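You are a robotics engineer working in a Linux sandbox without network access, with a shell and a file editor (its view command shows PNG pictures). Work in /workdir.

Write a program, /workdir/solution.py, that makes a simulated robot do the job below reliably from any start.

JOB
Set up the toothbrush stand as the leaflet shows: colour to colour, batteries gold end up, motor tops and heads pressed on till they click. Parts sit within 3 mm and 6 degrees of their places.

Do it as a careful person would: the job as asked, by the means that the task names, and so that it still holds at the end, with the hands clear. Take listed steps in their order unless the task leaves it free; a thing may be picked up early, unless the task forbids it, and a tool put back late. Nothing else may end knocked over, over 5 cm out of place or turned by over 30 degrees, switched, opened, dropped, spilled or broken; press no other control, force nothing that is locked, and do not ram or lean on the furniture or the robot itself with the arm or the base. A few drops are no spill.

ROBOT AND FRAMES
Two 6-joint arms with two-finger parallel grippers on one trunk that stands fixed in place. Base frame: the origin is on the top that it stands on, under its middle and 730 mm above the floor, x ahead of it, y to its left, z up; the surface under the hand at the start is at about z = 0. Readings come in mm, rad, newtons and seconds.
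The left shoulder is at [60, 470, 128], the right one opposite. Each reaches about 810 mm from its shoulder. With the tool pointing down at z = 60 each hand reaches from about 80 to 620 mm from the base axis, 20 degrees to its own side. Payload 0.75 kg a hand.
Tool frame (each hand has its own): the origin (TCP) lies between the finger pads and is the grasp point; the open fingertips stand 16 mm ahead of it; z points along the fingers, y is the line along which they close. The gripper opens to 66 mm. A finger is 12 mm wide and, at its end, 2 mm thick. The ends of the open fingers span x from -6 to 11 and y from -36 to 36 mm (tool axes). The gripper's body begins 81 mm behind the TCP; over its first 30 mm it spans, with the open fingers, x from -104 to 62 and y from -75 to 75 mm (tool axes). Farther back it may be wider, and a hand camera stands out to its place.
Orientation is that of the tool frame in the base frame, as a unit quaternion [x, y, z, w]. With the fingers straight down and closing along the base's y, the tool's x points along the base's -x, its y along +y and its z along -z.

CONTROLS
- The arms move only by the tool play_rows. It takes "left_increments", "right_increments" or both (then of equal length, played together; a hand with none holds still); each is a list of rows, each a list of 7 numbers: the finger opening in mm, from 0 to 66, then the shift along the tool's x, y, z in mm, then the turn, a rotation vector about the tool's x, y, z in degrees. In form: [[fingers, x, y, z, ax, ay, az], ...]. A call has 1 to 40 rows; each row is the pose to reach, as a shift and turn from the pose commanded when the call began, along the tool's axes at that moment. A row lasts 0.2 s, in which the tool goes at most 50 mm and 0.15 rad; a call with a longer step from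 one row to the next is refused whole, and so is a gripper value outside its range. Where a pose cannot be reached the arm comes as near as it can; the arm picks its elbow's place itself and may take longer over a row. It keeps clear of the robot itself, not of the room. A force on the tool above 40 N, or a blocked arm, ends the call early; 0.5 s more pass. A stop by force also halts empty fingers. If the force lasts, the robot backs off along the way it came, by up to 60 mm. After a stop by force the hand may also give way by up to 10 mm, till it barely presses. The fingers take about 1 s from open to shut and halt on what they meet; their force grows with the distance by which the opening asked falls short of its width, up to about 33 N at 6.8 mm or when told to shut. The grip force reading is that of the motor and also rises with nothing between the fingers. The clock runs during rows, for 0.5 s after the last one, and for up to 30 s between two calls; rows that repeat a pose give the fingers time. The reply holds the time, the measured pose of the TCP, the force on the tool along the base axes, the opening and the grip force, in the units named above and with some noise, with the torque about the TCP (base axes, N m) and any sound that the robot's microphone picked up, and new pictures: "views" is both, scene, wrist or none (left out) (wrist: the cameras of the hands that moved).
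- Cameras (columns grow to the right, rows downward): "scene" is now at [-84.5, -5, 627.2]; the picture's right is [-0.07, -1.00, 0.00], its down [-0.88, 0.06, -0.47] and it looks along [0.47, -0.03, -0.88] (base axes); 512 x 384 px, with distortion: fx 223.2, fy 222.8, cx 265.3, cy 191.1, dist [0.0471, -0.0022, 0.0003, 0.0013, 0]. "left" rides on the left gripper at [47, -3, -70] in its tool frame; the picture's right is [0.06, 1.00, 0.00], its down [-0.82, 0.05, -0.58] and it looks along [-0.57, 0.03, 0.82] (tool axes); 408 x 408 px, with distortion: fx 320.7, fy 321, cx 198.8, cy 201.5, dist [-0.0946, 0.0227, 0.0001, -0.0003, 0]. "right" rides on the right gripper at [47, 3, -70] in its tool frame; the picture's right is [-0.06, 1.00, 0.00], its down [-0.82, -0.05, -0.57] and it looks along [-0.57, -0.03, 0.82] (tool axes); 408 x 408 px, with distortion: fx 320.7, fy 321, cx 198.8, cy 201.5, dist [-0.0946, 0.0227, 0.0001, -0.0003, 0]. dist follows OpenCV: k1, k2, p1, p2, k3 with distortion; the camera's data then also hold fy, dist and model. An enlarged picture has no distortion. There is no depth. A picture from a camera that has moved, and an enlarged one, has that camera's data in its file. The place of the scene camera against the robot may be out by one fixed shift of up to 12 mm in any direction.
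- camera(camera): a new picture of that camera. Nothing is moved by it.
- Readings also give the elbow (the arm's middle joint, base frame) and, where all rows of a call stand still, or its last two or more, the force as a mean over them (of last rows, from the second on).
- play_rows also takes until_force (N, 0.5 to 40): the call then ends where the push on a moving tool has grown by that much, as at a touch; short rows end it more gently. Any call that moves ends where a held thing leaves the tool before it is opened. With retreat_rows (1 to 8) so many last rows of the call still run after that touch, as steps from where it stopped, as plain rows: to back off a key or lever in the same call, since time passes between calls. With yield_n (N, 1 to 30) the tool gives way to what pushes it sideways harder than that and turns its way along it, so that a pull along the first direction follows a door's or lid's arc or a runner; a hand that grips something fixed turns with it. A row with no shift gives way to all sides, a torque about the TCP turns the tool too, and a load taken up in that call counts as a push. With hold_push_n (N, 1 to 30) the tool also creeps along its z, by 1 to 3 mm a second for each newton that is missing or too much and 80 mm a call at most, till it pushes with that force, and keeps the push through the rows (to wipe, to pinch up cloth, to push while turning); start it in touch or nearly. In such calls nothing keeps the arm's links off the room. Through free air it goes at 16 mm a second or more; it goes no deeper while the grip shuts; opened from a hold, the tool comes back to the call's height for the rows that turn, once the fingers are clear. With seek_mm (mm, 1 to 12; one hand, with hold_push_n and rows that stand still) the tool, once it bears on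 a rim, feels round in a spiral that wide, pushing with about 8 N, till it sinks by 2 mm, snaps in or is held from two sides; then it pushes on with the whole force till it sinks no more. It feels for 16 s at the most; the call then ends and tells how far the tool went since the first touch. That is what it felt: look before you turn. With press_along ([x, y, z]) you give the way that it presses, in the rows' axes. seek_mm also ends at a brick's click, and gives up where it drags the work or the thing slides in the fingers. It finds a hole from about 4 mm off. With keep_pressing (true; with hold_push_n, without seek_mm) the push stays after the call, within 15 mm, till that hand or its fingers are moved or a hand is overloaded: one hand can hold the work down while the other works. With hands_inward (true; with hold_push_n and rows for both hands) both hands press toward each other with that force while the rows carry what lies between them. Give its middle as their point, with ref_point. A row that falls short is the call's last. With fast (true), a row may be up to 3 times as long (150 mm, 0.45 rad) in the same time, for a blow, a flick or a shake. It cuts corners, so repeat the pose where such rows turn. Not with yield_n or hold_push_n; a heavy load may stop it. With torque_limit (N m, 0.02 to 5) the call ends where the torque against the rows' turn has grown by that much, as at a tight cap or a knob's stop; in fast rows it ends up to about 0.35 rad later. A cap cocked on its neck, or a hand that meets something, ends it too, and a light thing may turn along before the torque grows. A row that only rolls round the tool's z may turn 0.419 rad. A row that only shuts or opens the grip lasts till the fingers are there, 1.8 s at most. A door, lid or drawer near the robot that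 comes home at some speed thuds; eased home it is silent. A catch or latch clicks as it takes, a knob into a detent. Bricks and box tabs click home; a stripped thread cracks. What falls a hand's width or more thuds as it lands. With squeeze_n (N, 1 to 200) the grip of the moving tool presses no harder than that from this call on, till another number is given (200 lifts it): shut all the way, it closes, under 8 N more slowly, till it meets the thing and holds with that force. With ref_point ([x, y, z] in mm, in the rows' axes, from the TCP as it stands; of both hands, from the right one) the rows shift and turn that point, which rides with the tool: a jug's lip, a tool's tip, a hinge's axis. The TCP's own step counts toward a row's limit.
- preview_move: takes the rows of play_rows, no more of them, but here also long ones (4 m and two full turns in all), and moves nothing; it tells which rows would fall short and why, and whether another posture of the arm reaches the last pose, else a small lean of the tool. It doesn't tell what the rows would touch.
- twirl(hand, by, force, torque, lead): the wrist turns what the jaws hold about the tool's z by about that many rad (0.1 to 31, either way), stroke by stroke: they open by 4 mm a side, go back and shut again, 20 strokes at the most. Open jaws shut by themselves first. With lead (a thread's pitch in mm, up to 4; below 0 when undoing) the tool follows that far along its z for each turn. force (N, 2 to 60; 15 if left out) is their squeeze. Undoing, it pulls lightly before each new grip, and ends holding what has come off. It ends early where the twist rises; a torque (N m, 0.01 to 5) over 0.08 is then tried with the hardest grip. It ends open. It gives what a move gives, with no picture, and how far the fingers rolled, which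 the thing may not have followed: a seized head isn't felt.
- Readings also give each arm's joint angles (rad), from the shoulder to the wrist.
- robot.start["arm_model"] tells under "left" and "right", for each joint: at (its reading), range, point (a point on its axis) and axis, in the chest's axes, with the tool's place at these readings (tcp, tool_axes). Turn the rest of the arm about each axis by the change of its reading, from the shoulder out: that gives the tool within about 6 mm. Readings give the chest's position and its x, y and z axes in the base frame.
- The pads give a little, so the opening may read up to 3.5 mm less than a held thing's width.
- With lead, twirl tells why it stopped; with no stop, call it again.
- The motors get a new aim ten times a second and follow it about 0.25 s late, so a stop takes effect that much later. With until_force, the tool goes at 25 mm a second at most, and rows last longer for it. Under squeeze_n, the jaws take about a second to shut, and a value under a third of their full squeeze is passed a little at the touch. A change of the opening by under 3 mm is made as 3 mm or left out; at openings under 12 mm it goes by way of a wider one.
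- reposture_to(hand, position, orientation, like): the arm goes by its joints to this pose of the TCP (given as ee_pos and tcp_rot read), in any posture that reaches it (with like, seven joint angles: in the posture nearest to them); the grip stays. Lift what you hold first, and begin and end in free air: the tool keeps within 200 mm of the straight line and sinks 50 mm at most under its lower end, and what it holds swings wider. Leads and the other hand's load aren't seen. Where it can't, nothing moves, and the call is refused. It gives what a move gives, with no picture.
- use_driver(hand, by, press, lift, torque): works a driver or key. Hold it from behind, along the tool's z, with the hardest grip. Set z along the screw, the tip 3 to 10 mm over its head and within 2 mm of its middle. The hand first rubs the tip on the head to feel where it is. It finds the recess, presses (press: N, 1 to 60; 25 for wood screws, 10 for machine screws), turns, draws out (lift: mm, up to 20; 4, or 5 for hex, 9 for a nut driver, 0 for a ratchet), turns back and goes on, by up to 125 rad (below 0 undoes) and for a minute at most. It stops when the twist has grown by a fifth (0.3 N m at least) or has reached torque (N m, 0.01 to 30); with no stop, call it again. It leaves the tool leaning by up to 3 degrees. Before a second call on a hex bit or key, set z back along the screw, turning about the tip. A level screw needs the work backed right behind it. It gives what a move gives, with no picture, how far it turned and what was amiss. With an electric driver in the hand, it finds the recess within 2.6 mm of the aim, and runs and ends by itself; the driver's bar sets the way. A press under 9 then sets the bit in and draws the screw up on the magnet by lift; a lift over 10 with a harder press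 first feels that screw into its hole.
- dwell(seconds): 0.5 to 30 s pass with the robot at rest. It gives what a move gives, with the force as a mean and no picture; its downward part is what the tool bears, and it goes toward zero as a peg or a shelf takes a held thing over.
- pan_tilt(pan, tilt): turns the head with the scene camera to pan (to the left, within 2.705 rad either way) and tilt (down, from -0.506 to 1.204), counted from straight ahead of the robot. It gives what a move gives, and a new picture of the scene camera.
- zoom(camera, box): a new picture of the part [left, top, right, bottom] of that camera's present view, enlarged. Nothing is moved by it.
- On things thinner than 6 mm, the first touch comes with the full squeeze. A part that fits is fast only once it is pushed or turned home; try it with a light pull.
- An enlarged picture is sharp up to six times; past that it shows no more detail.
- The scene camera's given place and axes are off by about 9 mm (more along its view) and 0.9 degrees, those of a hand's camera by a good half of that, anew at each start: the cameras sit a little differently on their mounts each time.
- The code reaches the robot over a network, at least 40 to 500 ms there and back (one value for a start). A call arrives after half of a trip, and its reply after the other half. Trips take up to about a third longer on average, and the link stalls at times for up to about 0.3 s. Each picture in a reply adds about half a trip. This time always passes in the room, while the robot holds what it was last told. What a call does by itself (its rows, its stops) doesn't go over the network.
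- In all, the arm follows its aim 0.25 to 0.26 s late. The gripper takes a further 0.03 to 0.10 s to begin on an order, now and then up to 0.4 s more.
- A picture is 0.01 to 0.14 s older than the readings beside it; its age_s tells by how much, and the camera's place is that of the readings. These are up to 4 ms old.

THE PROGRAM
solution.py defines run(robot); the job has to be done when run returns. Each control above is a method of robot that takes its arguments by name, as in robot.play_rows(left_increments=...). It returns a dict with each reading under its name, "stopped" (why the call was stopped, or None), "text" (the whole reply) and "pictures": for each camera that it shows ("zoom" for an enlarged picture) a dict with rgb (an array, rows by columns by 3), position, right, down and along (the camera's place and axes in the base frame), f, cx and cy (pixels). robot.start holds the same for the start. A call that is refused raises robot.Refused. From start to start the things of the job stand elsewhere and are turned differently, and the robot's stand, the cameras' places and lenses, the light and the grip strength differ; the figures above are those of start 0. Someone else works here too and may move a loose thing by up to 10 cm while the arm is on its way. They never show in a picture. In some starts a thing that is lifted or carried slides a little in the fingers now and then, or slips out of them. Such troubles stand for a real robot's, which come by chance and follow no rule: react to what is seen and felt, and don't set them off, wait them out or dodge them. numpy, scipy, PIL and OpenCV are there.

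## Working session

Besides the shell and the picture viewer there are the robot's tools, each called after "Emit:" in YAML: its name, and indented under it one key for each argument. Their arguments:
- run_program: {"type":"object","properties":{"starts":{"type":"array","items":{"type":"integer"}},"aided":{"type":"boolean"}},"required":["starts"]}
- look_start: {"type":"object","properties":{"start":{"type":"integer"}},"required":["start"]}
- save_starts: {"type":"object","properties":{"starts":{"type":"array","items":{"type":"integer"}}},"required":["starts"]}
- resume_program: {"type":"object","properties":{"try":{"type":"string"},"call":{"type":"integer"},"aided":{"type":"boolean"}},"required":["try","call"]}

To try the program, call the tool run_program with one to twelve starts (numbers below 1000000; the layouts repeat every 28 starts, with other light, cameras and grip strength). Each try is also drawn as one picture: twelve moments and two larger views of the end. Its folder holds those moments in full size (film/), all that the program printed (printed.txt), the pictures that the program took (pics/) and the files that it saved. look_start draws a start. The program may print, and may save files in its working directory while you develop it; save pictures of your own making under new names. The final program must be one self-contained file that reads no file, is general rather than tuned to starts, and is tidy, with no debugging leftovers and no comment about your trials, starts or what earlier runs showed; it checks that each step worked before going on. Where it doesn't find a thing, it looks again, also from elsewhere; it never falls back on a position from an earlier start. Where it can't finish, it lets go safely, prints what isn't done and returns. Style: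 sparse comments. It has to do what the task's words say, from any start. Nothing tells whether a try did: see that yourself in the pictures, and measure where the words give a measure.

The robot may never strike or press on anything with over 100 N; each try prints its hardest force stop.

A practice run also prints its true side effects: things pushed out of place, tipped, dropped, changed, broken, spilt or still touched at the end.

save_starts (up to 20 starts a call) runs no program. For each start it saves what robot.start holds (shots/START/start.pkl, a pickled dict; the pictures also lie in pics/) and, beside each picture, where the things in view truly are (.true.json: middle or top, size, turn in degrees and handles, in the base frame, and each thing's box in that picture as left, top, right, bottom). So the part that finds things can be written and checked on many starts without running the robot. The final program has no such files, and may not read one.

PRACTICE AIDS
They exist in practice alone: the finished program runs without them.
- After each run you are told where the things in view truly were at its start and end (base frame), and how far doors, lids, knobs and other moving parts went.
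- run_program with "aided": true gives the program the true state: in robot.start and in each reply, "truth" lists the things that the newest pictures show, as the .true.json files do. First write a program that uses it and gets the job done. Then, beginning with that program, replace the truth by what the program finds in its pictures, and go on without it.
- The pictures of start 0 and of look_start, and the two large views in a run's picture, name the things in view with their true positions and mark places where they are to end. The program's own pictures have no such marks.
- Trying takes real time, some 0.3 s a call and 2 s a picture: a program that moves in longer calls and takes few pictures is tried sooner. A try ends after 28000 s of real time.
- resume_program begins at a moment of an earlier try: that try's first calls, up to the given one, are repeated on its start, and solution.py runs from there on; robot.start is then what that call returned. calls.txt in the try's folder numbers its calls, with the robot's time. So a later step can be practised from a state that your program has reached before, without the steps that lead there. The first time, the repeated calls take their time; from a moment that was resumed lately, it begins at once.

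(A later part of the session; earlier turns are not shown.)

```bash
cd /workdir && cat src/06_scene.py
```

```text
# The things on the table: finding them in a picture and following them.

CIRCLE = about(EZ, np.arange(360) * DEG)[..., 0]
PAD = np.array([3.5, 0, 12])  # where the fingers pinch, in the tool frame


def block_distance(block, points):
    kind, middle, size = block
    x, y, z = np.moveaxis(points - middle, -1, 0)
    if kind == "post":
        r0, r1, height = size
        gaps = [np.hypot(x, y) - r0 - (r1 - r0) * np.clip(z / height + 0.5, 0, 1),
                np.abs(z) - height / 2]
    elif kind == "box":
        gaps = [np.abs(x) - size[0], np.abs(y) - size[1], np.abs(z) - size[2]]
    else:
        run, half, height = size
        gaps = [((np.abs(x) - run) * height + z * run) / np.hypot(height, run), np.abs(y) - half,
                z - height]
    gaps = np.array(gaps)
    return np.sqrt((np.maximum(gaps, 0) ** 2).sum(0)) + np.minimum(gaps.max(0), 0)


class Thing(Frame):
    """`key` is the colour by which it is sought, `spot` a place on it with that colour.

    The state is "lost", "loose", "held" or "set"; `girth` rows are (z, radius) along its axis.
    """

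    def __init__(self, belief, kind, shape, key, spot, girth=(), colour=None):
        super().__init__(belief)
        self.kind, self.shape, self.key, self.spot = kind, shape, key, np.array(spot, float)
        self.girth = np.array(girth, float).reshape(-1, 2)
        self.colour = colour
        self.name = f"{colour} {kind}" if colour else kind
        self.state = "lost"
        self.unseen = np.ones(360, bool)
        self.turns, self.shunned, self.clicked = 0, [], False

    @property
    def faced(self):
        """Whether its front is known; a handle has a round model until its button was seen."""
        return self.kind != "handle" or not self.shape.is_round

    def slip(self):
        """How much it may have moved unnoticed, and about which of its points."""
        turning = 6 * (not self.shape.is_round)
        if not len(self.girth):
            return spread([4, 4, 0], [0, 0, 2]), np.eye(4)
        if self.state == "set":
            play = 0.3 if self.parent.state == "set" else 1.5
            return spread([play / 2, play / 2, 0.5], [play, play, turning]), np.eye(4)
        if self.state == "held":
            return spread([3, 0.7, 3], [2, 7, turning * 20 / self.girth[0, 1]]), self.pinch()
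        return spread(4, [6, 6, turning]), pose(p=self.shape.middle)

    def pinch(self):
        """In a held part: the frame on its axis between the pads, with y from pad to pad."""
        return pose(frame(EZ, np.cross(self.local[1, :3], EZ)), EZ * point(inverse(self.local), PAD)[2])

    def distance(self, points):
        local = apply(inverse(self.pose()), points)
        return np.min([block_distance(block, local) for block in self.shape.blocks], 0)

    def beads(self):
        """Spheres along the axis that fill the thing: middles and radii."""
        z, radius = self.girth.T
        at = np.linspace(z[0] + radius[0], z[-1] - radius[-1], 8)
        return at[:, None] * EZ, np.interp(at, z, radius)

    def rests(self, rng, count, upright):
        """Random rotations in which it may rest."""
        if not len(self.girth):
            return about(EZ, rng.uniform(-18, 18, count) * DEG)
        lean = rng.choice([90.0, 55.0, 180.0], count, p=[0.5, 0.43, 0.07]) * (not upright)
        lean[lean == 55] = rng.uniform(15, 120, (lean == 55).sum())
        heading, roll = rng.uniform(0, 2 * np.pi, (2, count))
        return about(EZ, heading) @ about(EY, lean * DEG) @ about(EZ, roll)


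class Scene:
    def __init__(self, belief, head, arms):
        self.belief, self.head, self.arms = belief, head, arms
        self.base, self.top, self.far_edge = Frame(belief), None, np.inf
        self.stand = Thing(belief, "stand", stand_shape(), YELLOW, (SOCKET_X, ROW["yellow"], 36))
        self.boards = [Thing(belief, "board", board_shape(*size), BOARD, (0, 0, BOARD_Z))
                       for size in ((13, 20), (2.5, 22))]
        self.leaflet = Thing(belief, "leaflet", leaflet_shape(), WHITE, (12, 0, 36))
        self.fixtures = [self.stand, self.leaflet] + self.boards
        self.parts = [
            Thing(belief, "beaker", beaker_shape(), ORANGE, EZ * 40, [(0, 24), (75, 28)]),
            Thing(belief, "tube", tube_shape(), TEAL, EZ * 60, [(0, 14), (45, 13), (110, 2)])]
        for kind, shape, z, girth in (("handle", handle_shape, 51, [(0, 13), (78, 13)]),
                                      ("top", top_shape, 15, [(0, 13), (33, 13), (47, 5), (59, 2)]),
                                      ("head", head_shape, 8, [(0, 6.5), (45, 4), (66, 6.5)])):
            self.parts += [Thing(belief, kind, shape(colour), colour, EZ * z, girth, name)
                           for name, colour in COLOURS.items()]
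        cell = battery_shape()
        self.parts += [Thing(belief, "battery", cell, GOLD, EZ * 42, [(0, 7), (50, 7)])
                       for _ in COLOURS]

    def known(self, but=()):
        return [t for t in self.fixtures + self.parts if t.state != "lost" and t not in but]

    def find_table(self, view):
        """The outline of the table top, as far as the view shows it."""
        wood = AGREEMENT[:, [WOOD, BOARD]].max(1)[view.cell[::4, ::4]] > 0.2
        wood = cv2.morphologyEx(np.uint8(wood), cv2.MORPH_OPEN, np.ones((7, 7), np.uint8))
        _, blob, boxes, _ = cv2.connectedComponentsWithStats(wood)
        large = boxes[:, 4] > 0.1 * wood.sum()
        camera = view.camera.pose()
        rays = view.rays(np.argwhere(large[blob] & (blob > 0))[::7, ::-1] * 4) @ camera[:3, :3].T
        rays = rays[rays[:, 2] < -0.2]
        hull = ConvexHull((camera[:3, 3] - rays * camera[2, 3] / rays[:, 2:])[:, :2])
        self.top, self.far_edge = hull.equations, max(hull.max_bound[0] - 25, 620)

    def on_table(self, points, margin=0):
        return (points[..., :2] @ self.top[:, :2].T + self.top[:, 2]).max(-1) < -margin

    def ground(self, points, margin=0, slope=1e9):
        """The height of the flat top under each point."""
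        z = np.zeros(points.shape[:-1])
        for thing in self.boards + [self.stand]:
            if thing.state != "lost":
                _, _, size = thing.shape.blocks[0]
                local = apply(inverse(thing.pose()), points)
                inside = (size[:2] + margin - np.abs(local[..., :2])).min(-1)
                z = np.maximum(z, np.minimum(inside * slope, 2 * size[2]))
        return z

    def solids(self, view, but):
        """All else that may stand in the view, with its pose in the camera."""
        to_camera = inverse(view.camera.pose())
        solids = [(t.shape, to_camera @ t.pose()) for t in self.known([but])]
        return solids + [solid for arm in self.arms for solid in arm.solids(view.camera)]

    def take_in(self, view, thing, fit, others):
        shape, (T, (H, y), _) = thing.shape, fit
        far = np.linalg.norm(point(T, shape.middle))
        ray = pose(frame(inverse(T)[:3, 3] - shape.middle, EX), shape.middle)
        slack = adjoint(ray) * spread(0.1 + far * np.array([4e-4, 4e-4, 0.3 / shape.radius]),
                                      0.1 + 10 / shape.radius)
        if thing in self.parts and not shape.is_round:
            tip = apply(T, shape.corners[shape.corners[:, 2] > 1.6 * shape.middle[2]])
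            clear = thing.kind != "handle" and in_sight(view, tip, others).mean() > 0.85
            slack = np.c_[slack, spread(0, [0, 0, 0.5 + far / 300 if clear else 40])]
        self.belief.fuse(view.camera, thing, T, H, y, np.eye(len(y)) + H @ slack @ slack.T @ H.T)
        if thing in self.parts and thing.state == "loose" and thing.parent is None:
            self.keep_above_ground(thing, ray)
        if thing.kind == "handle":
            self.read_button(view, thing, others)

    def keep_above_ground(self, part, ray):
        """Lifts a part that seems sunk into its ground, mostly along the line of sight `ray`."""
        for _ in range(2):
            T = part.pose()
            points = apply(T, part.shape.corners)
            gaps = points[:, 2] - self.ground(points, -5, 1)
            if gaps.min() > -0.7:
                return
            part.loosen(spread([0, 0, -gaps.min()], 0), ray)
            H = np.r_[T[2, :3], np.cross(part.shape.corners[gaps.argmin()], T[2, :3])][None]
            self.belief.fuse(self.base, part, T, H, -gaps.min(keepdims=True), np.eye(1) * 0.7 ** 2)

    def see_fingers(self, view, arm):
        """Fits the empty fingers, which tells how the camera sits on the hand. True if seen."""
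        T, shape = inverse(arm.camera.local), fingers_shape(round(arm.opening, 1))
        prior = self.belief.doubt(arm.camera, arm)
        start = align(view, shape, T, prior)
        fit = fit_edges(view, shape, T, prior, start, [], 8)
        if not fit or fit[2] < 0.75:
            return False
        H, y = fit[1]
        slack = H * spread([0.3, 0.1, 0.3], 0.2)
        self.belief.fuse(arm.camera, arm, fit[0], H, y, np.eye(6) + slack @ slack.T)
        return True

    def measure(self, view, thing, T, prior, others):
        """A fit of the thing near T that the picture bears out, or None."""
        shape, start = thing.shape, T
        mask, _ = visible_skin(view, shape, T, others)
        J = view.slopes(T, shape.skin[0][mask][::10]).reshape(-1, 6)
        blur = np.sqrt(2 * np.mean((J @ prior * J).sum(1))) if len(J) else 0
        if blur > 3:
            start = align(view, shape, T, prior, mask)
        fit = fit_edges(view, shape, T, prior, start, others, int(np.clip(2 * blur, 3, 6)))
        return fit if borne_out(view, shape, fit, others) else None

    def track_held(self, view, part):
        """The same as track() for a part in the fingers, which may have slid or rolled."""
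        T = inverse(view.camera.pose()) @ part.pose()
        shape, others = part.shape, self.solids(view, part)
        shaded, maps = view.in_shade(), edge_maps(view)
        prior, (slip, about) = self.belief.doubt(view.camera, part), part.slip()

        def widened(sigma):
            return prior + (adjoint(about) * sigma) @ (adjoint(about) * sigma).T

        def rating(at):
            return outline_rating(view, maps, shape, at, others)

        def best_fit(starts, allowed):
            fits = [fit_edges(shaded, shape, T, allowed, start, others, 3) for start in starts]
            return max(((rating(fit[0])(fit[0]), fit) for fit in fits if borne_out(shaded, shape, fit, others)),
                       key=lambda pair: pair[0], default=(0, None))

        step = np.r_[slip[:5], slip[5] / 6]
        rolls = T @ flat(0, 0, step[5] * np.arange(-11, 12, 2.0)[:, None]) if step[5] else [T]
        starts = sorted((best_pose(at, widened(step), rating(at), 480) for at in rolls), key=lambda pair: -pair[1])
        merit, fit = best_fit([T, best_pose(T, prior, rating(T), 480)[0]], prior)
        merit *= bool(fit) and surprise(fit, T, prior) < 25
        wide_merit, wide = best_fit([start for start, _ in starts[:3]], widened(slip))
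        if DEBUG: print('held %.2f/%.2f'%(merit,wide_merit),wide and (difference(T,wide[0])/spread(1,1)).round(),wide and '%.2f %d'%(wide[2],surprise(wide,T,prior)))  #D
        if wide and wide[2] > 0.65 and wide_merit > merit + 0.035:
            merit, fit = wide_merit, wide
            if surprise(wide, T, prior) > 12:
                part.loosen(slip * max(1, np.sqrt(surprise(wide, T, widened(slip)))), about)
        if merit:
            self.take_in(view, part, fit, others)
            return True
        return False if self.has_gone(view, part) else None

    def track(self, view, thing, keen=False):
        """True if seen, False if it should be seen and is not there, None if the view can't tell.

        Where the expected pose fits badly (if keen: less than well), a slip is allowed for.
        """
        if thing.state == "held":
            return self.track_held(view, thing) if view.camera.parent is thing.parent else None
        T = inverse(view.camera.pose()) @ thing.pose()
        shape, others = thing.shape, self.solids(view, thing)
        mask, area = visible_skin(view, shape, T, others)
        share = mask.sum() / max((area > 0).sum(), 1)
        if area[mask].sum() < 150 or share < (0.25 if thing in self.parts else 0.03):
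            return None
        prior = self.belief.doubt(view.camera, thing)
        fit = self.measure(view, thing, T, prior, others)
        if fit and surprise(fit, T, prior) > 25:
            fit = None
        if share > 0.35 and (fit is None or keen and fit[2] < 0.85):
            slip, about = thing.slip()
            A = adjoint(about) * slip
            wide = self.measure(view, thing, T, prior + A @ A.T, others)
            if wide and wide[2] > max(0.65, fit[2] + 0.1 if fit else 0):
                excess = surprise(wide, T, prior + A @ A.T)
                if excess < 12:
                    fit = wide
                    if surprise(wide, T, prior) > 12:
                        thing.loosen(slip * max(1, np.sqrt(excess)), about)
        if fit:
            self.take_in(view, thing, fit, others)
            return True
        return False if self.has_gone(view, thing) else None

    def has_gone(self, view, thing):
        """Whether the view shows the bare background where the thing should be."""
        shape, T = thing.shape, inverse(view.camera.pose()) @ thing.pose()
        mask, _ = visible_skin(view, shape, T, self.solids(view, thing))
        key = BLACK if thing.key == GOLD else thing.key
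        keyed = (shape.skin[2] == key) & not_glancing(shape, T, 0.2)
        mask &= keyed
        agree = AGREEMENT[view.cells_at(view.project(apply(T, shape.skin[0][mask])))]
        bare = agree[:, [WOOD, BOARD] + [WHITE] * (thing.key != GOLD)].max(1) > 0.3
        return mask.sum() > max(10, 0.4 * keyed.sum()) and bare.mean() > 0.6 \
            and (agree[:, key] > 0).mean() < 0.25

    def observe(self, view, target=None):
        """Follows the things in the view, the surest first. Returns the outcome for each."""
        eye = view.camera.pose()[:3, 3]

        def rank(thing):
            far = np.linalg.norm(point(thing.pose(), thing.shape.middle) - eye)
            return thing is not self.stand, thing.kind == "battery", far / thing.shape.radius

        things = sorted(self.known([self.leaflet] + self.boards), key=rank)
        return {thing: self.track(view, thing, thing is target) for thing in things}

    def read_button(self, view, handle, others):
        """Measures where round a handle its white button is, or notes where it is not."""
        T = inverse(view.camera.pose()) @ handle.pose()
        rows = np.array([-3, -1.5, 0, 1.5, 3, -13])
        seen = apply(T, CIRCLE * 13.5 + EZ * (BUTTON_Z + rows[:, None, None]))
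        pixels, eye = view.project(seen), inverse(T)[:3, 3] - EZ * BUTTON_Z
        facing = unit(eye - CIRCLE * 13.5)
        clear = in_sight(view, seen, others) & ((facing * CIRCLE).sum(1) > 0.1) \
            & ((unit(facing * [1, 1, 0]) * CIRCLE).sum(1) > 0.3)
        clear &= first_hits(unit(seen[2]), [(handle.shape, T)])[2] != WHITE
        agree = AGREEMENT[view.cells_at(pixels)]
        white = (agree[..., WHITE] - agree[..., handle.key]) / 2
        white = (white[:-1] - (white[-1] * clear[-1] + 0.5).clip(0)) * clear[:-1]
        apart = np.abs(wrap(np.arange(360)[:, None] - np.arange(360), 360))
        inside = apart < 20 * np.sqrt(1 - (rows[:-1, None, None] / 6) ** 2)
        score = np.einsum("rab,rb->a", inside, white) / inside[:, 0].sum()
        best = score.argmax()
        size = view.f / np.linalg.norm(eye) * np.hypot(*unit(eye)[:2])
        if size < 0.5:
            return
        handle.unseen &= score > -0.3
        if score[best] < (0.55 if handle.faced and apart[180, best] > 25 else 0.3):
            return
        angle = best + np.average(wrap(np.arange(360) - best, 360),
                                  weights=np.maximum(score - 0.85 * score[best], 0))
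        sigma = (2.7 + 0.7 / size - 2 * unit(eye[:2]) @ CIRCLE[best, :2]) / score[best] * DEG
        measured = T @ flat(0, 0, angle * DEG - np.pi)
        if not handle.faced:
            handle.local = handle.local @ inverse(T) @ measured
            handle.loosen(spread(0, [0, 0, 20]))
            handle.shape = handle_shape(handle.key, True)
        elif ((angle - 180) * DEG / 2.5) ** 2 > sigma ** 2 + self.belief.doubt(view.camera, handle)[5, 5]:
            handle.loosen(spread(0, [0, 0, angle - 180]))
        if handle.state == 'set' and sigma < 2.5 * DEG: note('   button', handle.name, 'yaw %.1f (%.1f) sigma %.1f score %.2f off %d' % (yaw_of(view.camera.pose() @ measured) / DEG - 90, angle - 180, sigma / DEG, score[best], wrap(best - np.arctan2(eye[1], eye[0]) / DEG, 360)))  #D
        self.belief.fuse(view.camera, handle, measured, np.eye(6)[5:] / sigma, np.zeros(1), np.eye(1))

    def unexplained(self, view):
        """The view's cells, changed so that what known things account for counts for no other."""
        camera, (width, height) = view.camera.pose(), view.size
        rays = view.rays(np.mgrid[:width:4, :height:4].T + 1.5) @ camera[:3, :3].T
        top = self.on_table(camera[:3, 3] - rays * camera[2, 3] / np.minimum(rays[..., 2:], -0.01), 8)
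        cell = np.where(top.repeat(4, 0).repeat(4, 1)[:height, :width], view.cell, BLANK)
        fixed = [thing.shape for thing in self.fixtures]
        for shape, T in self.solids(view, None):
            for low, high, colours in zip(shape.low, shape.high, shape.colour):
                seen = apply(T, np.vstack([low, high]))
                if seen[:, 2].min() < 10 or shape in fixed[2:]:
                    continue
                hull = cv2.convexHull(np.int32(view.project(seen).clip(-9999, 9999).round()))
                corner, end = (v[0].clip(0, view.size) for v in (hull.min(0), hull.max(0)))
                if (end <= corner).any():
                    continue
                mask = np.zeros((end - corner)[::-1], np.uint8)
                cv2.fillConvexPoly(mask, hull - np.int32(corner), 1)
                at = tuple((np.argwhere(mask) + corner[::-1]).T)
                own = view.cell[at]
                hidden = (AGREEMENT[own, colours[0]] > -0.5) & (cell[at] != BLANK)
                if shape not in fixed or colours[0] not in (WHITE, OTHER):
                    cell[at] = np.where(hidden, BLANK, cell[at])
                else:
                    cell[at] = np.where(hidden, own + BLANK + 1, cell[at])
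        return cell

    def guesses(self, view, thing, cell, upright):
        """Likely poses in the base frame, bred from pixels of the thing's key colour."""
        rng, camera = np.random.default_rng(0), view.camera.pose()
        eye, is_part = camera[:3, 3], thing in self.parts
        step = max(2, int(view.f / max(eye[2] * 1.2, 60) * (0.4 * thing.girth[0, 1] if is_part else 12)))
        keyed = cv2.blur(AGREEMENT[:, thing.key][cell], (step, step))[::step, ::step]
        rays = view.rays(np.argwhere(keyed > 0.25)[:, ::-1] * step) @ camera[:3, :3].T
        rays = rays[rays[:, 2] < -0.15]

        def settle(rays, R):
            height = -(R[:, 2] @ (thing.shape.corners[::4] - thing.spot).T).min(1)
            z = height
            for _ in range(1 + is_part):
                poses = pose(R, eye + rays * ((z - eye[2]) / rays[:, 2])[:, None] - R @ thing.spot)
                z = height + self.ground(point(poses, thing.shape.middle))
            return poses

        if self.leaflet.state != "lost":
            rays = rays[self.leaflet.distance(eye + rays * (thing.spot[2] + 15 - eye[2]) / rays[:, 2:]) > 0]
        if not len(rays):
            return []
        few = is_part and upright
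        count = int(np.clip(50 * len(rays), 2000, 12000)) // (1 + 2 * few)
        rays, R = rays[rng.integers(len(rays), size=count)], thing.rests(rng, count, upright)
        for width in (0.6, 0.35, 0.2, 0):
            poses = settle(rays, R)
            scores = skin_scores(view, thing.shape, inverse(camera) @ poses, slice(None, None, 6), cell)
            scores[~self.is_possible(thing, poses, 8)] = -np.inf
            order, families, places = np.argsort(-scores), [], []
            while len(order) and len(families) < (9 if width else 6) - 3 * few and scores[order[0]] > 0:
                apart = np.linalg.norm(point(poses[order] - poses[order[0]], thing.spot), axis=1)
                alike = (apart < thing.shape.radius * 0.6) & (R[order, :, 2] @ R[order[0], :, 2] > 0.93)
                families.append(np.resize(order[alike][:3], 120))
                places.append(point(poses[order[0]], thing.spot))
                crowded = (np.linalg.norm(places - places[-1], axis=1) < thing.shape.radius).sum() > 3
                order = order[~(alike | crowded & (apart < thing.shape.radius))]
            if not families or not width:
                return [poses[family[0]] for family in families]
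            parents = np.concatenate(families)
            noise = rng.normal(size=(len(parents), 6)) * width
            noise[np.arange(len(parents)) % 120 < 3] = 0
            rays = unit(rays[parents] + noise[:, :3] * 2 * step / view.f)
            R = about(EZ, noise[:, 3] * (0.3 if is_part else 0.1)) @ R[parents] \
                @ about(EZ, noise[:, 4] * is_part)

    def is_possible(self, thing, poses, slack):
        """Whether the poses are on the table and keep out of the other things."""
        spots = point(poses, thing.spot)
        possible = self.on_table(spots, 0 if thing in self.parts else 60)
        if thing in self.boards and self.stand.state != "lost":
            side = 1 if thing is self.boards[0] else -1
            possible &= (spots[:, 1] - self.stand.pose()[1, 3]) * side > BOARD_HALF
        if len(thing.girth):
            beads, radii = thing.beads()
            beads, radii = apply(poses, beads[::3]), radii[::3]
            for other in self.fixtures[:2] if len(poses) > 1 else self.known([thing] + self.boards):
                if other.state != "lost":
                    possible &= (other.distance(beads) > radii - slack).all(1)
        return possible

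    def gap_below(self, thing, T):
        """How far the thing floats over all that could bear it; below 0, how far it is sunk."""
        points = apply(T, np.vstack([thing.shape.corners[::4], thing.shape.skin[0][::6]]))
        floats = min([(points[:, 2] - self.ground(points, 2)).min()]
                     + [other.distance(points).min() + 3 for other in self.known([thing] + self.boards)])
        return max(floats, 0) + min((points[:, 2] - self.ground(points, -3, 1)).min(), 0)

    def rest_at(self, thing, T, free):
        """Starts the thing afresh, resting about at T; `free` widens what the table leaves open."""
        middle, upright = point(T, thing.shape.middle), tilt_of(T) < 0.1
        roll, span = 0 if thing.shape.is_round else 20, 20 if upright else thing.shape.radius
        at_edge = self.ground(middle[None], span)[0] != self.ground(middle[None], -span)[0]
        if thing is self.leaflet:
            sigma = spread([15, 15, 2], [0.5, 1.5, 6])
        elif thing in self.fixtures:
            sigma = spread([15, 15, 0.3], [0.1, 0.1, 6])
        elif upright:
            sigma = spread([7, 7, 0.5 + 4 * at_edge], [0.7, 0.7, roll])
        else:
            level = abs(T[2, 2]) < 0.03 and not at_edge
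            sigma = spread([7, 7, 2 if level else 5], [1 + roll, 5 if level else 12, 12])
        thing.put(None, T)
        thing.loosen(sigma * [free, free, 1, 1, 1, np.sqrt(free)],
                     inverse(T) @ pose(frame(EZ, EX if upright else T[:3, 2]), middle))

    def search(self, view, thing):
        """Looks for a lost thing in the view. True if found."""
        if thing.kind == "handle":
            thing.shape, thing.unseen = handle_shape(thing.key), np.ones(360, bool)
        cell, others = self.unexplained(view), self.solids(view, thing)
        camera, shape = view.camera.pose(), thing.shape

        def judge(guess, again=True):
            self.rest_at(thing, guess, 1)
            prior, T = self.belief.doubt(view.camera, thing), inverse(camera) @ guess
            start = align(view, shape, T, prior, slice(None, None, 2), cell, 100)
            fit = fit_edges(view, shape, T, prior, start, others, 5 if thing in self.parts else 16)
            if fit is None:
                return 0, guess, fit
            fitted = camera @ fit[0]
            gap = self.gap_below(thing, fitted) if thing in self.parts else 0
            if again and abs(gap) > 2.5 and fit[2] > 0.5:
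                ray = point(fitted, shape.middle) - camera[:3, 3]
                return judge(moved(fitted, ray * gap / max(-ray[2], 1)), False)
            agreement, area = skin_agreement(view, shape, fit[0], others)
            score = skin_scores(view, shape, fit[0][None], cell=cell)[0]
            if DEBUG: print('   ',thing.name,point(camera@fit[0],shape.middle).round(),'tilt %d/%d found %.2f agree %.2f score %d area %d gap %.1f'%(tilt_of(guess)/DEG,tilt_of(camera@fit[0])/DEG,fit[2],agreement,score,area,gap),again)  #D
            good = fit[2] > 0.5 and agreement > 0.9 - fit[2] and abs(gap) < 5 + camera[2, 3] / 50 \
                and score > max(100, area * (0.12 if thing in self.boards else 0.3)) \
                and self.is_possible(thing, fitted[None], 7)[0]
            return good * score * fit[2] ** 2 * (1.2 if tilt_of(guess) < 0.1 else 1), guess, fit

        def best_of(guesses):
            return max(map(judge, guesses), key=lambda verdict: verdict[0], default=(0, None, None))

        guesses = self.guesses(view, thing, cell, True)
        if thing in self.parts:
            guesses += self.guesses(view, thing, cell, False)
        merit, guess, fit = best_of(guesses)
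        if merit and thing.kind == "head":
            merit, guess, fit = best_of(guess @ flat(0, 0, AROUND[::4, None]))
        if merit:
            self.rest_at(thing, guess, 20)
            thing.state = "loose"
            self.take_in(view, thing, fit, others)
        return merit > 0

    def try_at(self, view, part, T):
        """Sees whether a lost part stands at T, whichever way it is turned."""
        if part.kind == "handle":
            part.shape, part.unseen = handle_shape(part.key), np.ones(360, bool)
        others, fits = self.solids(view, part), []
        sigma = spread([0.7, 0.7, 2], [1.5, 1.5, 20 * (not part.shape.is_round)])
        for start in T @ flat(0, 0, AROUND[::len(AROUND) if part.shape.is_round else 4, None]):
            part.put(None, start, sigma)
            local = inverse(view.camera.pose()) @ start
            fit = self.measure(view, part, local, self.belief.doubt(view.camera, part), others)
            if fit and fit[2] > 0.65 and skin_agreement(view, part.shape, fit[0], others)[0] > 0.3:
                fits.append((fit, start))
        if fits:
            fit, start = max(fits, key=lambda pair: pair[0][2])
            part.put(None, start, sigma)
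            part.state = "loose"
            self.take_in(view, part, fit, others)
        return bool(fits)

    def search_again(self, view, thing, at=None):
        """Looks for the thing at a pose or anywhere; if it is not found, all stays as it was."""
        before = dict(vars(thing)), self.belief.P.copy()
        thing.state = "lost"
        if self.search(view, thing) if at is None else self.try_at(view, thing, at):
            return True
        vars(thing).update(before[0])
        self.belief.P = before[1]
        return False


def borne_out(view, shape, fit, others):
    """Whether the picture has enough of the edges and colours that a fit calls for."""
    return fit and fit[2] > 0.5 and skin_agreement(view, shape, fit[0], others)[0] > min(0.1, 1.4 - 2 * fit[2])


def surprise(fit, expected, prior):
    """The squared distance of a fit from the expected pose, in standard deviations."""
    T, (H, y), _ = fit
    miss = y - H @ difference(T, expected)
    return miss @ np.linalg.solve(H @ (prior + np.diag(spread(0.3, 0.5) ** 2)) @ H.T + np.eye(6), miss)
```

```bash
cd /workdir && cat src/07_hand.py && cat b.sh s.sh && cat exp/debug.py
```

```text
# Moving a hand and taking pictures.

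FULL_OPENING = 66.0
STIFFNESS = np.array([87, 265, 227, 45, 75, 25]) * 1000.0  # of the joints, in N mm per rad


class Stopped(Trouble):
    """The robot ended a move early."""


def weight_levers(q):
    """The torque of the arm's own weight on each joint, in units of about 1 N m."""
    frames = links(q)
    elbow, wrist, tool = frames[2][:3, 3], frames[3][:3, 3], frames[6][:3, 3]
    masses = [(1, 0.8, elbow / 2), (3, 0.9, (elbow + wrist) / 2), (6, 1.0, 0.6 * wrist + 0.4 * tool)]
    motion = twists(q)
    return sum(-0.00981 * mass * (motion[2] + np.cross(motion[3:].T, at)[:, 2]) * (np.arange(6) < n + 1)
               for n, mass, at in masses)


class Lag:
    """Learns how far each joint rests from its command: sag, a bias and a band of friction."""

    def __init__(self):
        self.terms = np.array([[0, 0, 0.2], [0.12, 0, 0.55], [0.14, 0, 0.45],
                               [0.5, 0, 0.15], [0.3, 0, 0.15], [0, 0, 0.3]]) * DEG
        self.P = np.array([np.diag(np.array([sag, 0.2, 0.12]) * DEG) ** 2
                           for sag in (0, 0.04, 0.04, 0.3, 0.3, 0)])

    @staticmethod
    def features(q, way):
        return np.c_[weight_levers(q), np.ones(6), -way]

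    def at(self, q, way):
        return (self.terms * self.features(q, way)).sum(1)

    def learn(self, q, way, lag):
        self.P[:, 1, 1] += (0.07 * DEG) ** 2
        x = self.features(q, way)
        Px = (self.P @ x[..., None])[..., 0]
        gain = Px / ((Px * x).sum(1) + (0.08 * DEG) ** 2)[:, None] * (np.abs(way) > 0.9)[:, None]
        self.terms += gain * np.clip(lag - self.at(q, way), -0.6 * DEG, 0.6 * DEG)[:, None]
        self.P -= gain[:, :, None] * Px[:, None]


class Hand(Arm):
    def __init__(self, belief, robot, side):
        super().__init__(belief, robot.start, side)
        self.robot, self.pair = robot, [self]
        self.lag = Lag()
        self.aim = None
        self.grip = self.width = FULL_OPENING
        self.park = pose(DOWN, (250, self.sign * 470, 270))

    def call(self, name, **arguments):
        try:
            reply = getattr(self.robot, name)(**arguments)
        except self.robot.Refused as refusal:
            self.aim = None
            raise Stopped(refusal) from None
        if self.held and any(word in str(reply.get("heard")) for word in ("snap", "click")):
            self.held.clicked = True
        if name != "zoom":
            for hand in self.pair:
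                hand.read(reply)
        return reply

    def resync(self):
        """Makes the commanded pose known by commanding the present one outright."""
        aim = self.mount @ links(self.q - self.lag.at(self.q, np.zeros(6)))[-1]
        self.call("reposture_to", hand=self.side, position=aim[:3, 3].tolist(),
                  orientation=Rotation.from_matrix(aim[:3, :3]).as_quat().tolist())
        self.aim = aim

    def play(self, aims, grips, **options):
        """Plays poses for the motors, each with an opening."""
        lead = difference(self.aim, aims[0])
        count = int(max(np.linalg.norm(lead[:3]) / 45, np.linalg.norm(lead[3:]) / 0.14))
        if count:
            shares = np.arange(1, count + 1)[:, None] / (count + 1)
            aims, grips = np.vstack([nudged(self.aim, shares * lead), aims]), np.r_[[self.grip] * count, grips]
        for first in range(0, len(aims), 40):
            steps = inverse(self.aim) @ aims[first:first + 40]
            rows = np.c_[np.clip(grips[first:first + 40], 0, FULL_OPENING), steps[:, :3, 3],
                         turn_of(steps[:, :3, :3]) / DEG]
            reply = self.call("play_rows", **{self.side + "_increments": rows.tolist()}, **options)
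            self.aim, self.grip = aims[first:first + 40][-1], rows[-1, 0]
            if reply["stopped"] or "out of reach" in reply["text"]:
                self.aim = None
                raise Stopped(reply["stopped"] or "out of reach")
        return reply

    def drive(self, path, speed=1.0, grip=None, free=True):
        """Goes through joint readings, with the commands set off by the expected lag."""
        if self.aim is None:
            self.resync()
        path = np.vstack([self.q, np.clip(path, LOW + 2 * DEG, HIGH - 2 * DEG)])
        steps = (lambda T: inverse(T[:-1]) @ T[1:])(links(path)[-1])
        lengths = np.max([np.linalg.norm(steps[:, :3, 3], axis=1) / 36,
                          np.linalg.norm(turn_of(steps[:, :3, :3]), axis=1) / 0.11,
                          np.abs(np.diff(path, axis=0)).max(1) / 0.16], 0) / speed + 1e-6
        lengths *= np.interp(path[1:, 2], [STRETCHED, 1.0], [2.2, 1])
        total = lengths.sum()
        pace = np.ones(int(total + 1 + 1.4 * (total > 1)))
        pace[[0, -1]] = 0.3
        way, aims, before = np.zeros(6), [], self.q
        for s in np.cumsum(pace) / pace.sum() * total:
            q = np.array([np.interp(s, np.r_[0, np.cumsum(lengths)], column) for column in path.T])
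            way = np.clip(way + (q - before) / (0.04 * DEG), -1, 1)
            aims.append(q - self.lag.at(q, way))
            before = q
        grip = self.grip if grip is None else grip
        aims.append(aims[-1])
        reply = self.play(self.mount @ links(np.array(aims))[-1], np.full(len(aims), grip))
        lag = wrap(self.q - aims[-1])
        if np.abs(lag - self.lag.at(self.q, way)).max() > 5 * DEG:
            note('DESYNC', lag / DEG)  #D
            self.aim = None
            raise Stopped("the " + self.side + " hand does not follow")
        if free:
            self.lag.learn(self.q, way, lag)
        return reply

    def push(self, q, at, force):
        """Stays at the readings q and bears down on the point `at` with about that force."""
        motion = twists(q + self.offset())
        lever = motion[2] + np.cross(motion[3:].T, point(inverse(self.parent.pose()), at))[:, 2]
        torque = -force * lever
        aim = q - self.lag.at(q, np.clip(torque / 1000, -1, 1)) + torque / STIFFNESS
        if self.aim is None:
            self.resync()
        self.play(self.mount @ links(np.array([aim] * 3))[-1], [self.grip] * 3)

    def feel_down(self, depth):
        """Sinks by up to that depth, until the tool meets something."""
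        if self.aim is None:
            self.resync()
        aims = moved(self.aim, -EZ * np.arange(0, depth + 5, 5)[:, None])
        self.play(aims, np.full(len(aims), self.grip), until_force=8)

    def line(self, T, start=None):
        """Joint readings along the straight way to a true pose."""
        start = self.pose() if start is None else start
        step = difference(start, T)
        count = 1 + int(max(np.linalg.norm(step[:3]) / 12, np.linalg.norm(step[3:]) / 0.08))
        return self.solve(nudged(start, np.linspace(0, 1, count + 1)[1:, None] * step))

    def error(self, T, at=np.zeros(3)):
        """How far the tool's point `at` and its axes are from where T would have them."""
        return (np.linalg.norm(point(T, at) - point(self.pose(), at)),
                np.linalg.norm(difference(self.pose(), T)[3:]))

    def settle(self, T, within=0.7, at=np.zeros(3), speed=0.5):
        for _ in range(6):
            far, turned = self.error(T, at)
            if far < within and turned < within * DEG:
                return True
            self.drive(self.line(T), speed)
        return self.error(T, at)[0] < 2 * within

    def set_grip(self, opening, **options):
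        if self.aim is None:
            self.resync()
        aim = self.mount @ links(self.q - self.lag.at(self.q, np.zeros(6)))[-1]
        return self.play(np.array([aim] * 4), [self.grip] + [opening] * 3, **options)

    def view(self, at=None, zoom=1.0):
        """A picture from the hand's camera, enlarged about a point of the base frame."""
        f, centre = self.lens
        size = np.array(self.robot.start["pictures"][self.side]["rgb"].shape[1::-1])
        half = size / zoom / 2
        if at is not None:
            seen = point(inverse(self.camera.pose()), at)
            centre = centre + f * seen[:2] / max(seen[2], 1)
        centre = np.clip(centre, half, size - half)
        box_ = np.r_[centre - half, centre + half].tolist()
        picture = self.call("zoom", camera=self.side, box=box_)["pictures"]["zoom"]
        self.set_reading(seen_from(picture) @ inverse(self.eye))
        return View(self.camera, picture["rgb"], picture["f"], (picture["cx"], picture["cy"]))


class Head(Frame):
    """The scene camera, turned once to where it has the whole table in view."""

    def __init__(self, belief, robot):
        self.robot = robot
        self.wide = robot.pan_tilt(pan=0.15, tilt=1.0)["pictures"]["scene"]
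        super().__init__(belief, None, seen_from(self.wide), spread(8, 0.8))

    def view(self, points, f=1100):
        """An enlarged view that takes in the points, stitched from as many pictures as needed."""
        seen = apply(inverse(self.pose()), points)
        seen = (seen[:, :2] / seen[:, 2:]).clip([-1, -0.55], [1, 0.55]) * f
        wide = self.wide
        tile = np.array(wide["rgb"].shape[1::-1])
        count = np.ceil((np.ptp(seen, axis=0) + 60 * (f < 1000)) / (tile - 24)).astype(int).clip(1)
        size = count * (tile - 24)
        centre = size / 2 - (seen.min(0) + seen.max(0)) / 2
        whole = np.zeros((size[1], size[0], 3), np.float32)
        for place in itertools.product(*map(range, count)):
            ray = ((np.array(place) + 0.5) * (tile - 24) - centre) / f
            k1, k2 = wide["dist"][:2]
            at = wide["f"] * ray * (1 + k1 * (ray @ ray) + k2 * (ray @ ray) ** 2) + (wide["cx"], wide["cy"])
            half = tile * wide["f"] / f / 2
            at = np.clip(at, half, tile - half)
            picture = self.robot.zoom(camera="scene", box=np.r_[at - half, at + half].tolist())["pictures"]["zoom"]
            scale = f / picture["f"]
            to_whole = np.c_[np.eye(2) * scale, centre - scale * np.array([picture["cx"], picture["cy"]])]
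            layer = cv2.warpAffine(np.float32(picture["rgb"]) + 1, to_whole, tuple(size),
                                   flags=cv2.INTER_LINEAR, borderValue=(np.nan,) * 3)
            new = ~np.isnan(layer[..., 0])
            shared = new & (whole[..., 0] > 0)
            gain = whole[shared].mean(0) / layer[shared].mean(0) if shared.sum() > 200 else 1
            whole[new] = layer[new] * gain
        return View(self, np.uint8(whole.clip(0, 255)), f, centre)
#!/bin/bash
# b.sh RUN start... : troubles in brief
r=$(printf %03d $1); shift
for s in "$@"; do echo "== $s"; grep -E 'TROUB|TWISTED|LOST|ASIDE|GLANCE|STOP|SOUND heard [^s]|DESYNC|seek|searched|^[0-9]* time|missing .+[a-z]|Error' runs/${r}_start$s/dbg.txt | sed 's/  */ /g; s/TROUBLE/!/' | cut -c1-90 | awk '{k=$0; sub(/^[0-9]+ /,"",k); gsub(/[0-9.]+/,"",k); if(k==p){n++} else if(k==pp){n++} else {if(n)printf "(+%d) ",n; n=0; printf "%s | ",$0}; pp=p; p=k} END{print ""}'; done
#!/bin/bash
# s.sh RUN START FROM TO [width]
awk -v a=$3 -v b=$4 '$1>=a && $1<=b' runs/$(printf %03d $1)_start$2/dbg.txt | grep -v ' button ' | sed 's/  */ /g; s/\[ /[/g; s/-0\. /0 /g; s/0\. /0 /g' | cut -c1-${5:-130}
import pickle, time, traceback, os, sys, io
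DEBUG=0
np.set_printoptions(precision=1,suppress=True,linewidth=250)
_N=[0]; _CALLS=[0]; _T0=time.time()
def note(*a):
    with open('dbg.txt','a') as f: print('%d'%_CALLS[0],*a,file=f)
def canvas(view,k=1):
    im=np.clip(view.rgb**2-8+.5,0,255).astype(np.uint8)
    return cv2.resize(im,None,fx=k,fy=k,interpolation=cv2.INTER_CUBIC) if k!=1 else im
def snap(scene,view,tag='',res={}):
    im=canvas(view)
    for th in scene.known():
        T=inverse(view.camera.pose())@th.pose()
        if not view.shows(view.project(apply(T,th.shape.skin[0][::10]))).any(): continue
        pts=model_edges(view,th.shape,T,scene.solids(view,th))[0]
        u=(view.project(apply(T,pts))+.5).astype(int); im[u[:,1],u[:,0]]={True:(255,0,255),False:(255,0,0),None:(0,255,255)}[res.get(th)]
    _N[0]+=1; cv2.putText(im,'%d %s'%(_N[0],tag),(3,14),0,.5,(255,255,0)); cv2.imwrite('v%03d.jpg'%_N[0],im[...,::-1],[1,92]); return _N[0]
def dump_look(scene,view,hand,thing):
    C=inverse(view.camera.pose()); things=scene.fixtures+scene.parts
    d=dict(rgb=cv2.imencode('.png',canvas(view))[1],f=view.f,centre=view.centre,target=things.index(thing),camera=view.camera.pose(),
      things=[(t.state,t.faced,C@t.pose(),scene.belief.doubt(view.camera,t)) for t in things],fingers=[(a.opening,C@a.pose()) for a in scene.arms if view.camera in(a.camera,scene.head)])
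    pickle.dump(d,open('l%03d.pkl'%(_N[0]+1),'wb'))
    return view.camera.pose(),C@thing.pose()
def report_look(scene,view,hand,thing,seen,before):
    d=difference(before[1],inverse(view.camera.pose())@thing.pose()); d[:3]+=np.cross(d[3:],thing.shape.middle)
    gone=[k.name for k,r in seen.items() if r is False]
    note('  v%d'%snap(scene,view,thing.name,seen),seen.get(thing),'d',d/spread(1,1),'cam %.1f'%np.linalg.norm(difference(before[0],view.camera.pose())[:3]),'n%d'%sum(r is True for r in seen.values()),*(['GONE']+gone if gone else []))
class Recorder:
    """Logs every call (without pictures)."""
    def __init__(s,robot): s._r=robot; s.start=robot.start; s.Refused=robot.Refused; s._f=open('log.pkl','wb')
    def __getattr__(s,name):
        def call(**k):
            _CALLS[0]+=1
            try: r=getattr(s._r,name)(**k)
            except s.Refused as e:
                note('REFUSED',name,e); raise
            pickle.dump((name,k,{a:b for a,b in r.items() if a!='pictures'}),s._f); s._f.flush()
            if r.get('stopped'): note('STOPPED',r['stopped'])
            for key in r:
                if 'sound' in key or 'heard' in key: note('SOUND',key,r[key])
            return r
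        return call
class _P(pickle.Pickler):
    def persistent_id(s,o):
        if isinstance(o,Recorder): return 'robot'
        if isinstance(o,type) and globals().get(o.__name__) is o and o.__module__==Job.__module__: return 'class '+o.__name__
def checkpoint(job,part,name=None):
    note('=====',part.name,'%.0fs'%(time.time()-_T0))
    with open(name or 'state%d.pkl'%_CALLS[0],'wb') as f: _P(f).dump((job,job.hands[0].robot.start,_N[0]))
def restore(robot,path,calls):
    robot=Recorder(robot)
    class U(pickle.Unpickler):
        def persistent_load(s,k): return robot if k=='robot' else globals()[k[6:]]
    job,robot.start,_N[0]=U(open(path,'rb')).load(); _CALLS[0]=calls
    return job
def summary(job):
    S=job.scene.stand.pose()
    for t in job.scene.known(): note('end',t.name,t.state,point(t.pose(),t.shape.middle),'tilt %.1f yaw %.1f'%(tilt_of(t.pose())/DEG,yaw_of(t.pose())/DEG-90))
def guarded(f):
    try: f()
    except Exception: note(' | '.join(l.strip() for l in traceback.format_exc().split('\n')[-14:] if '^^' not in l)); print('EXC')
    note('time %.0f'%(time.time()-_T0))
```

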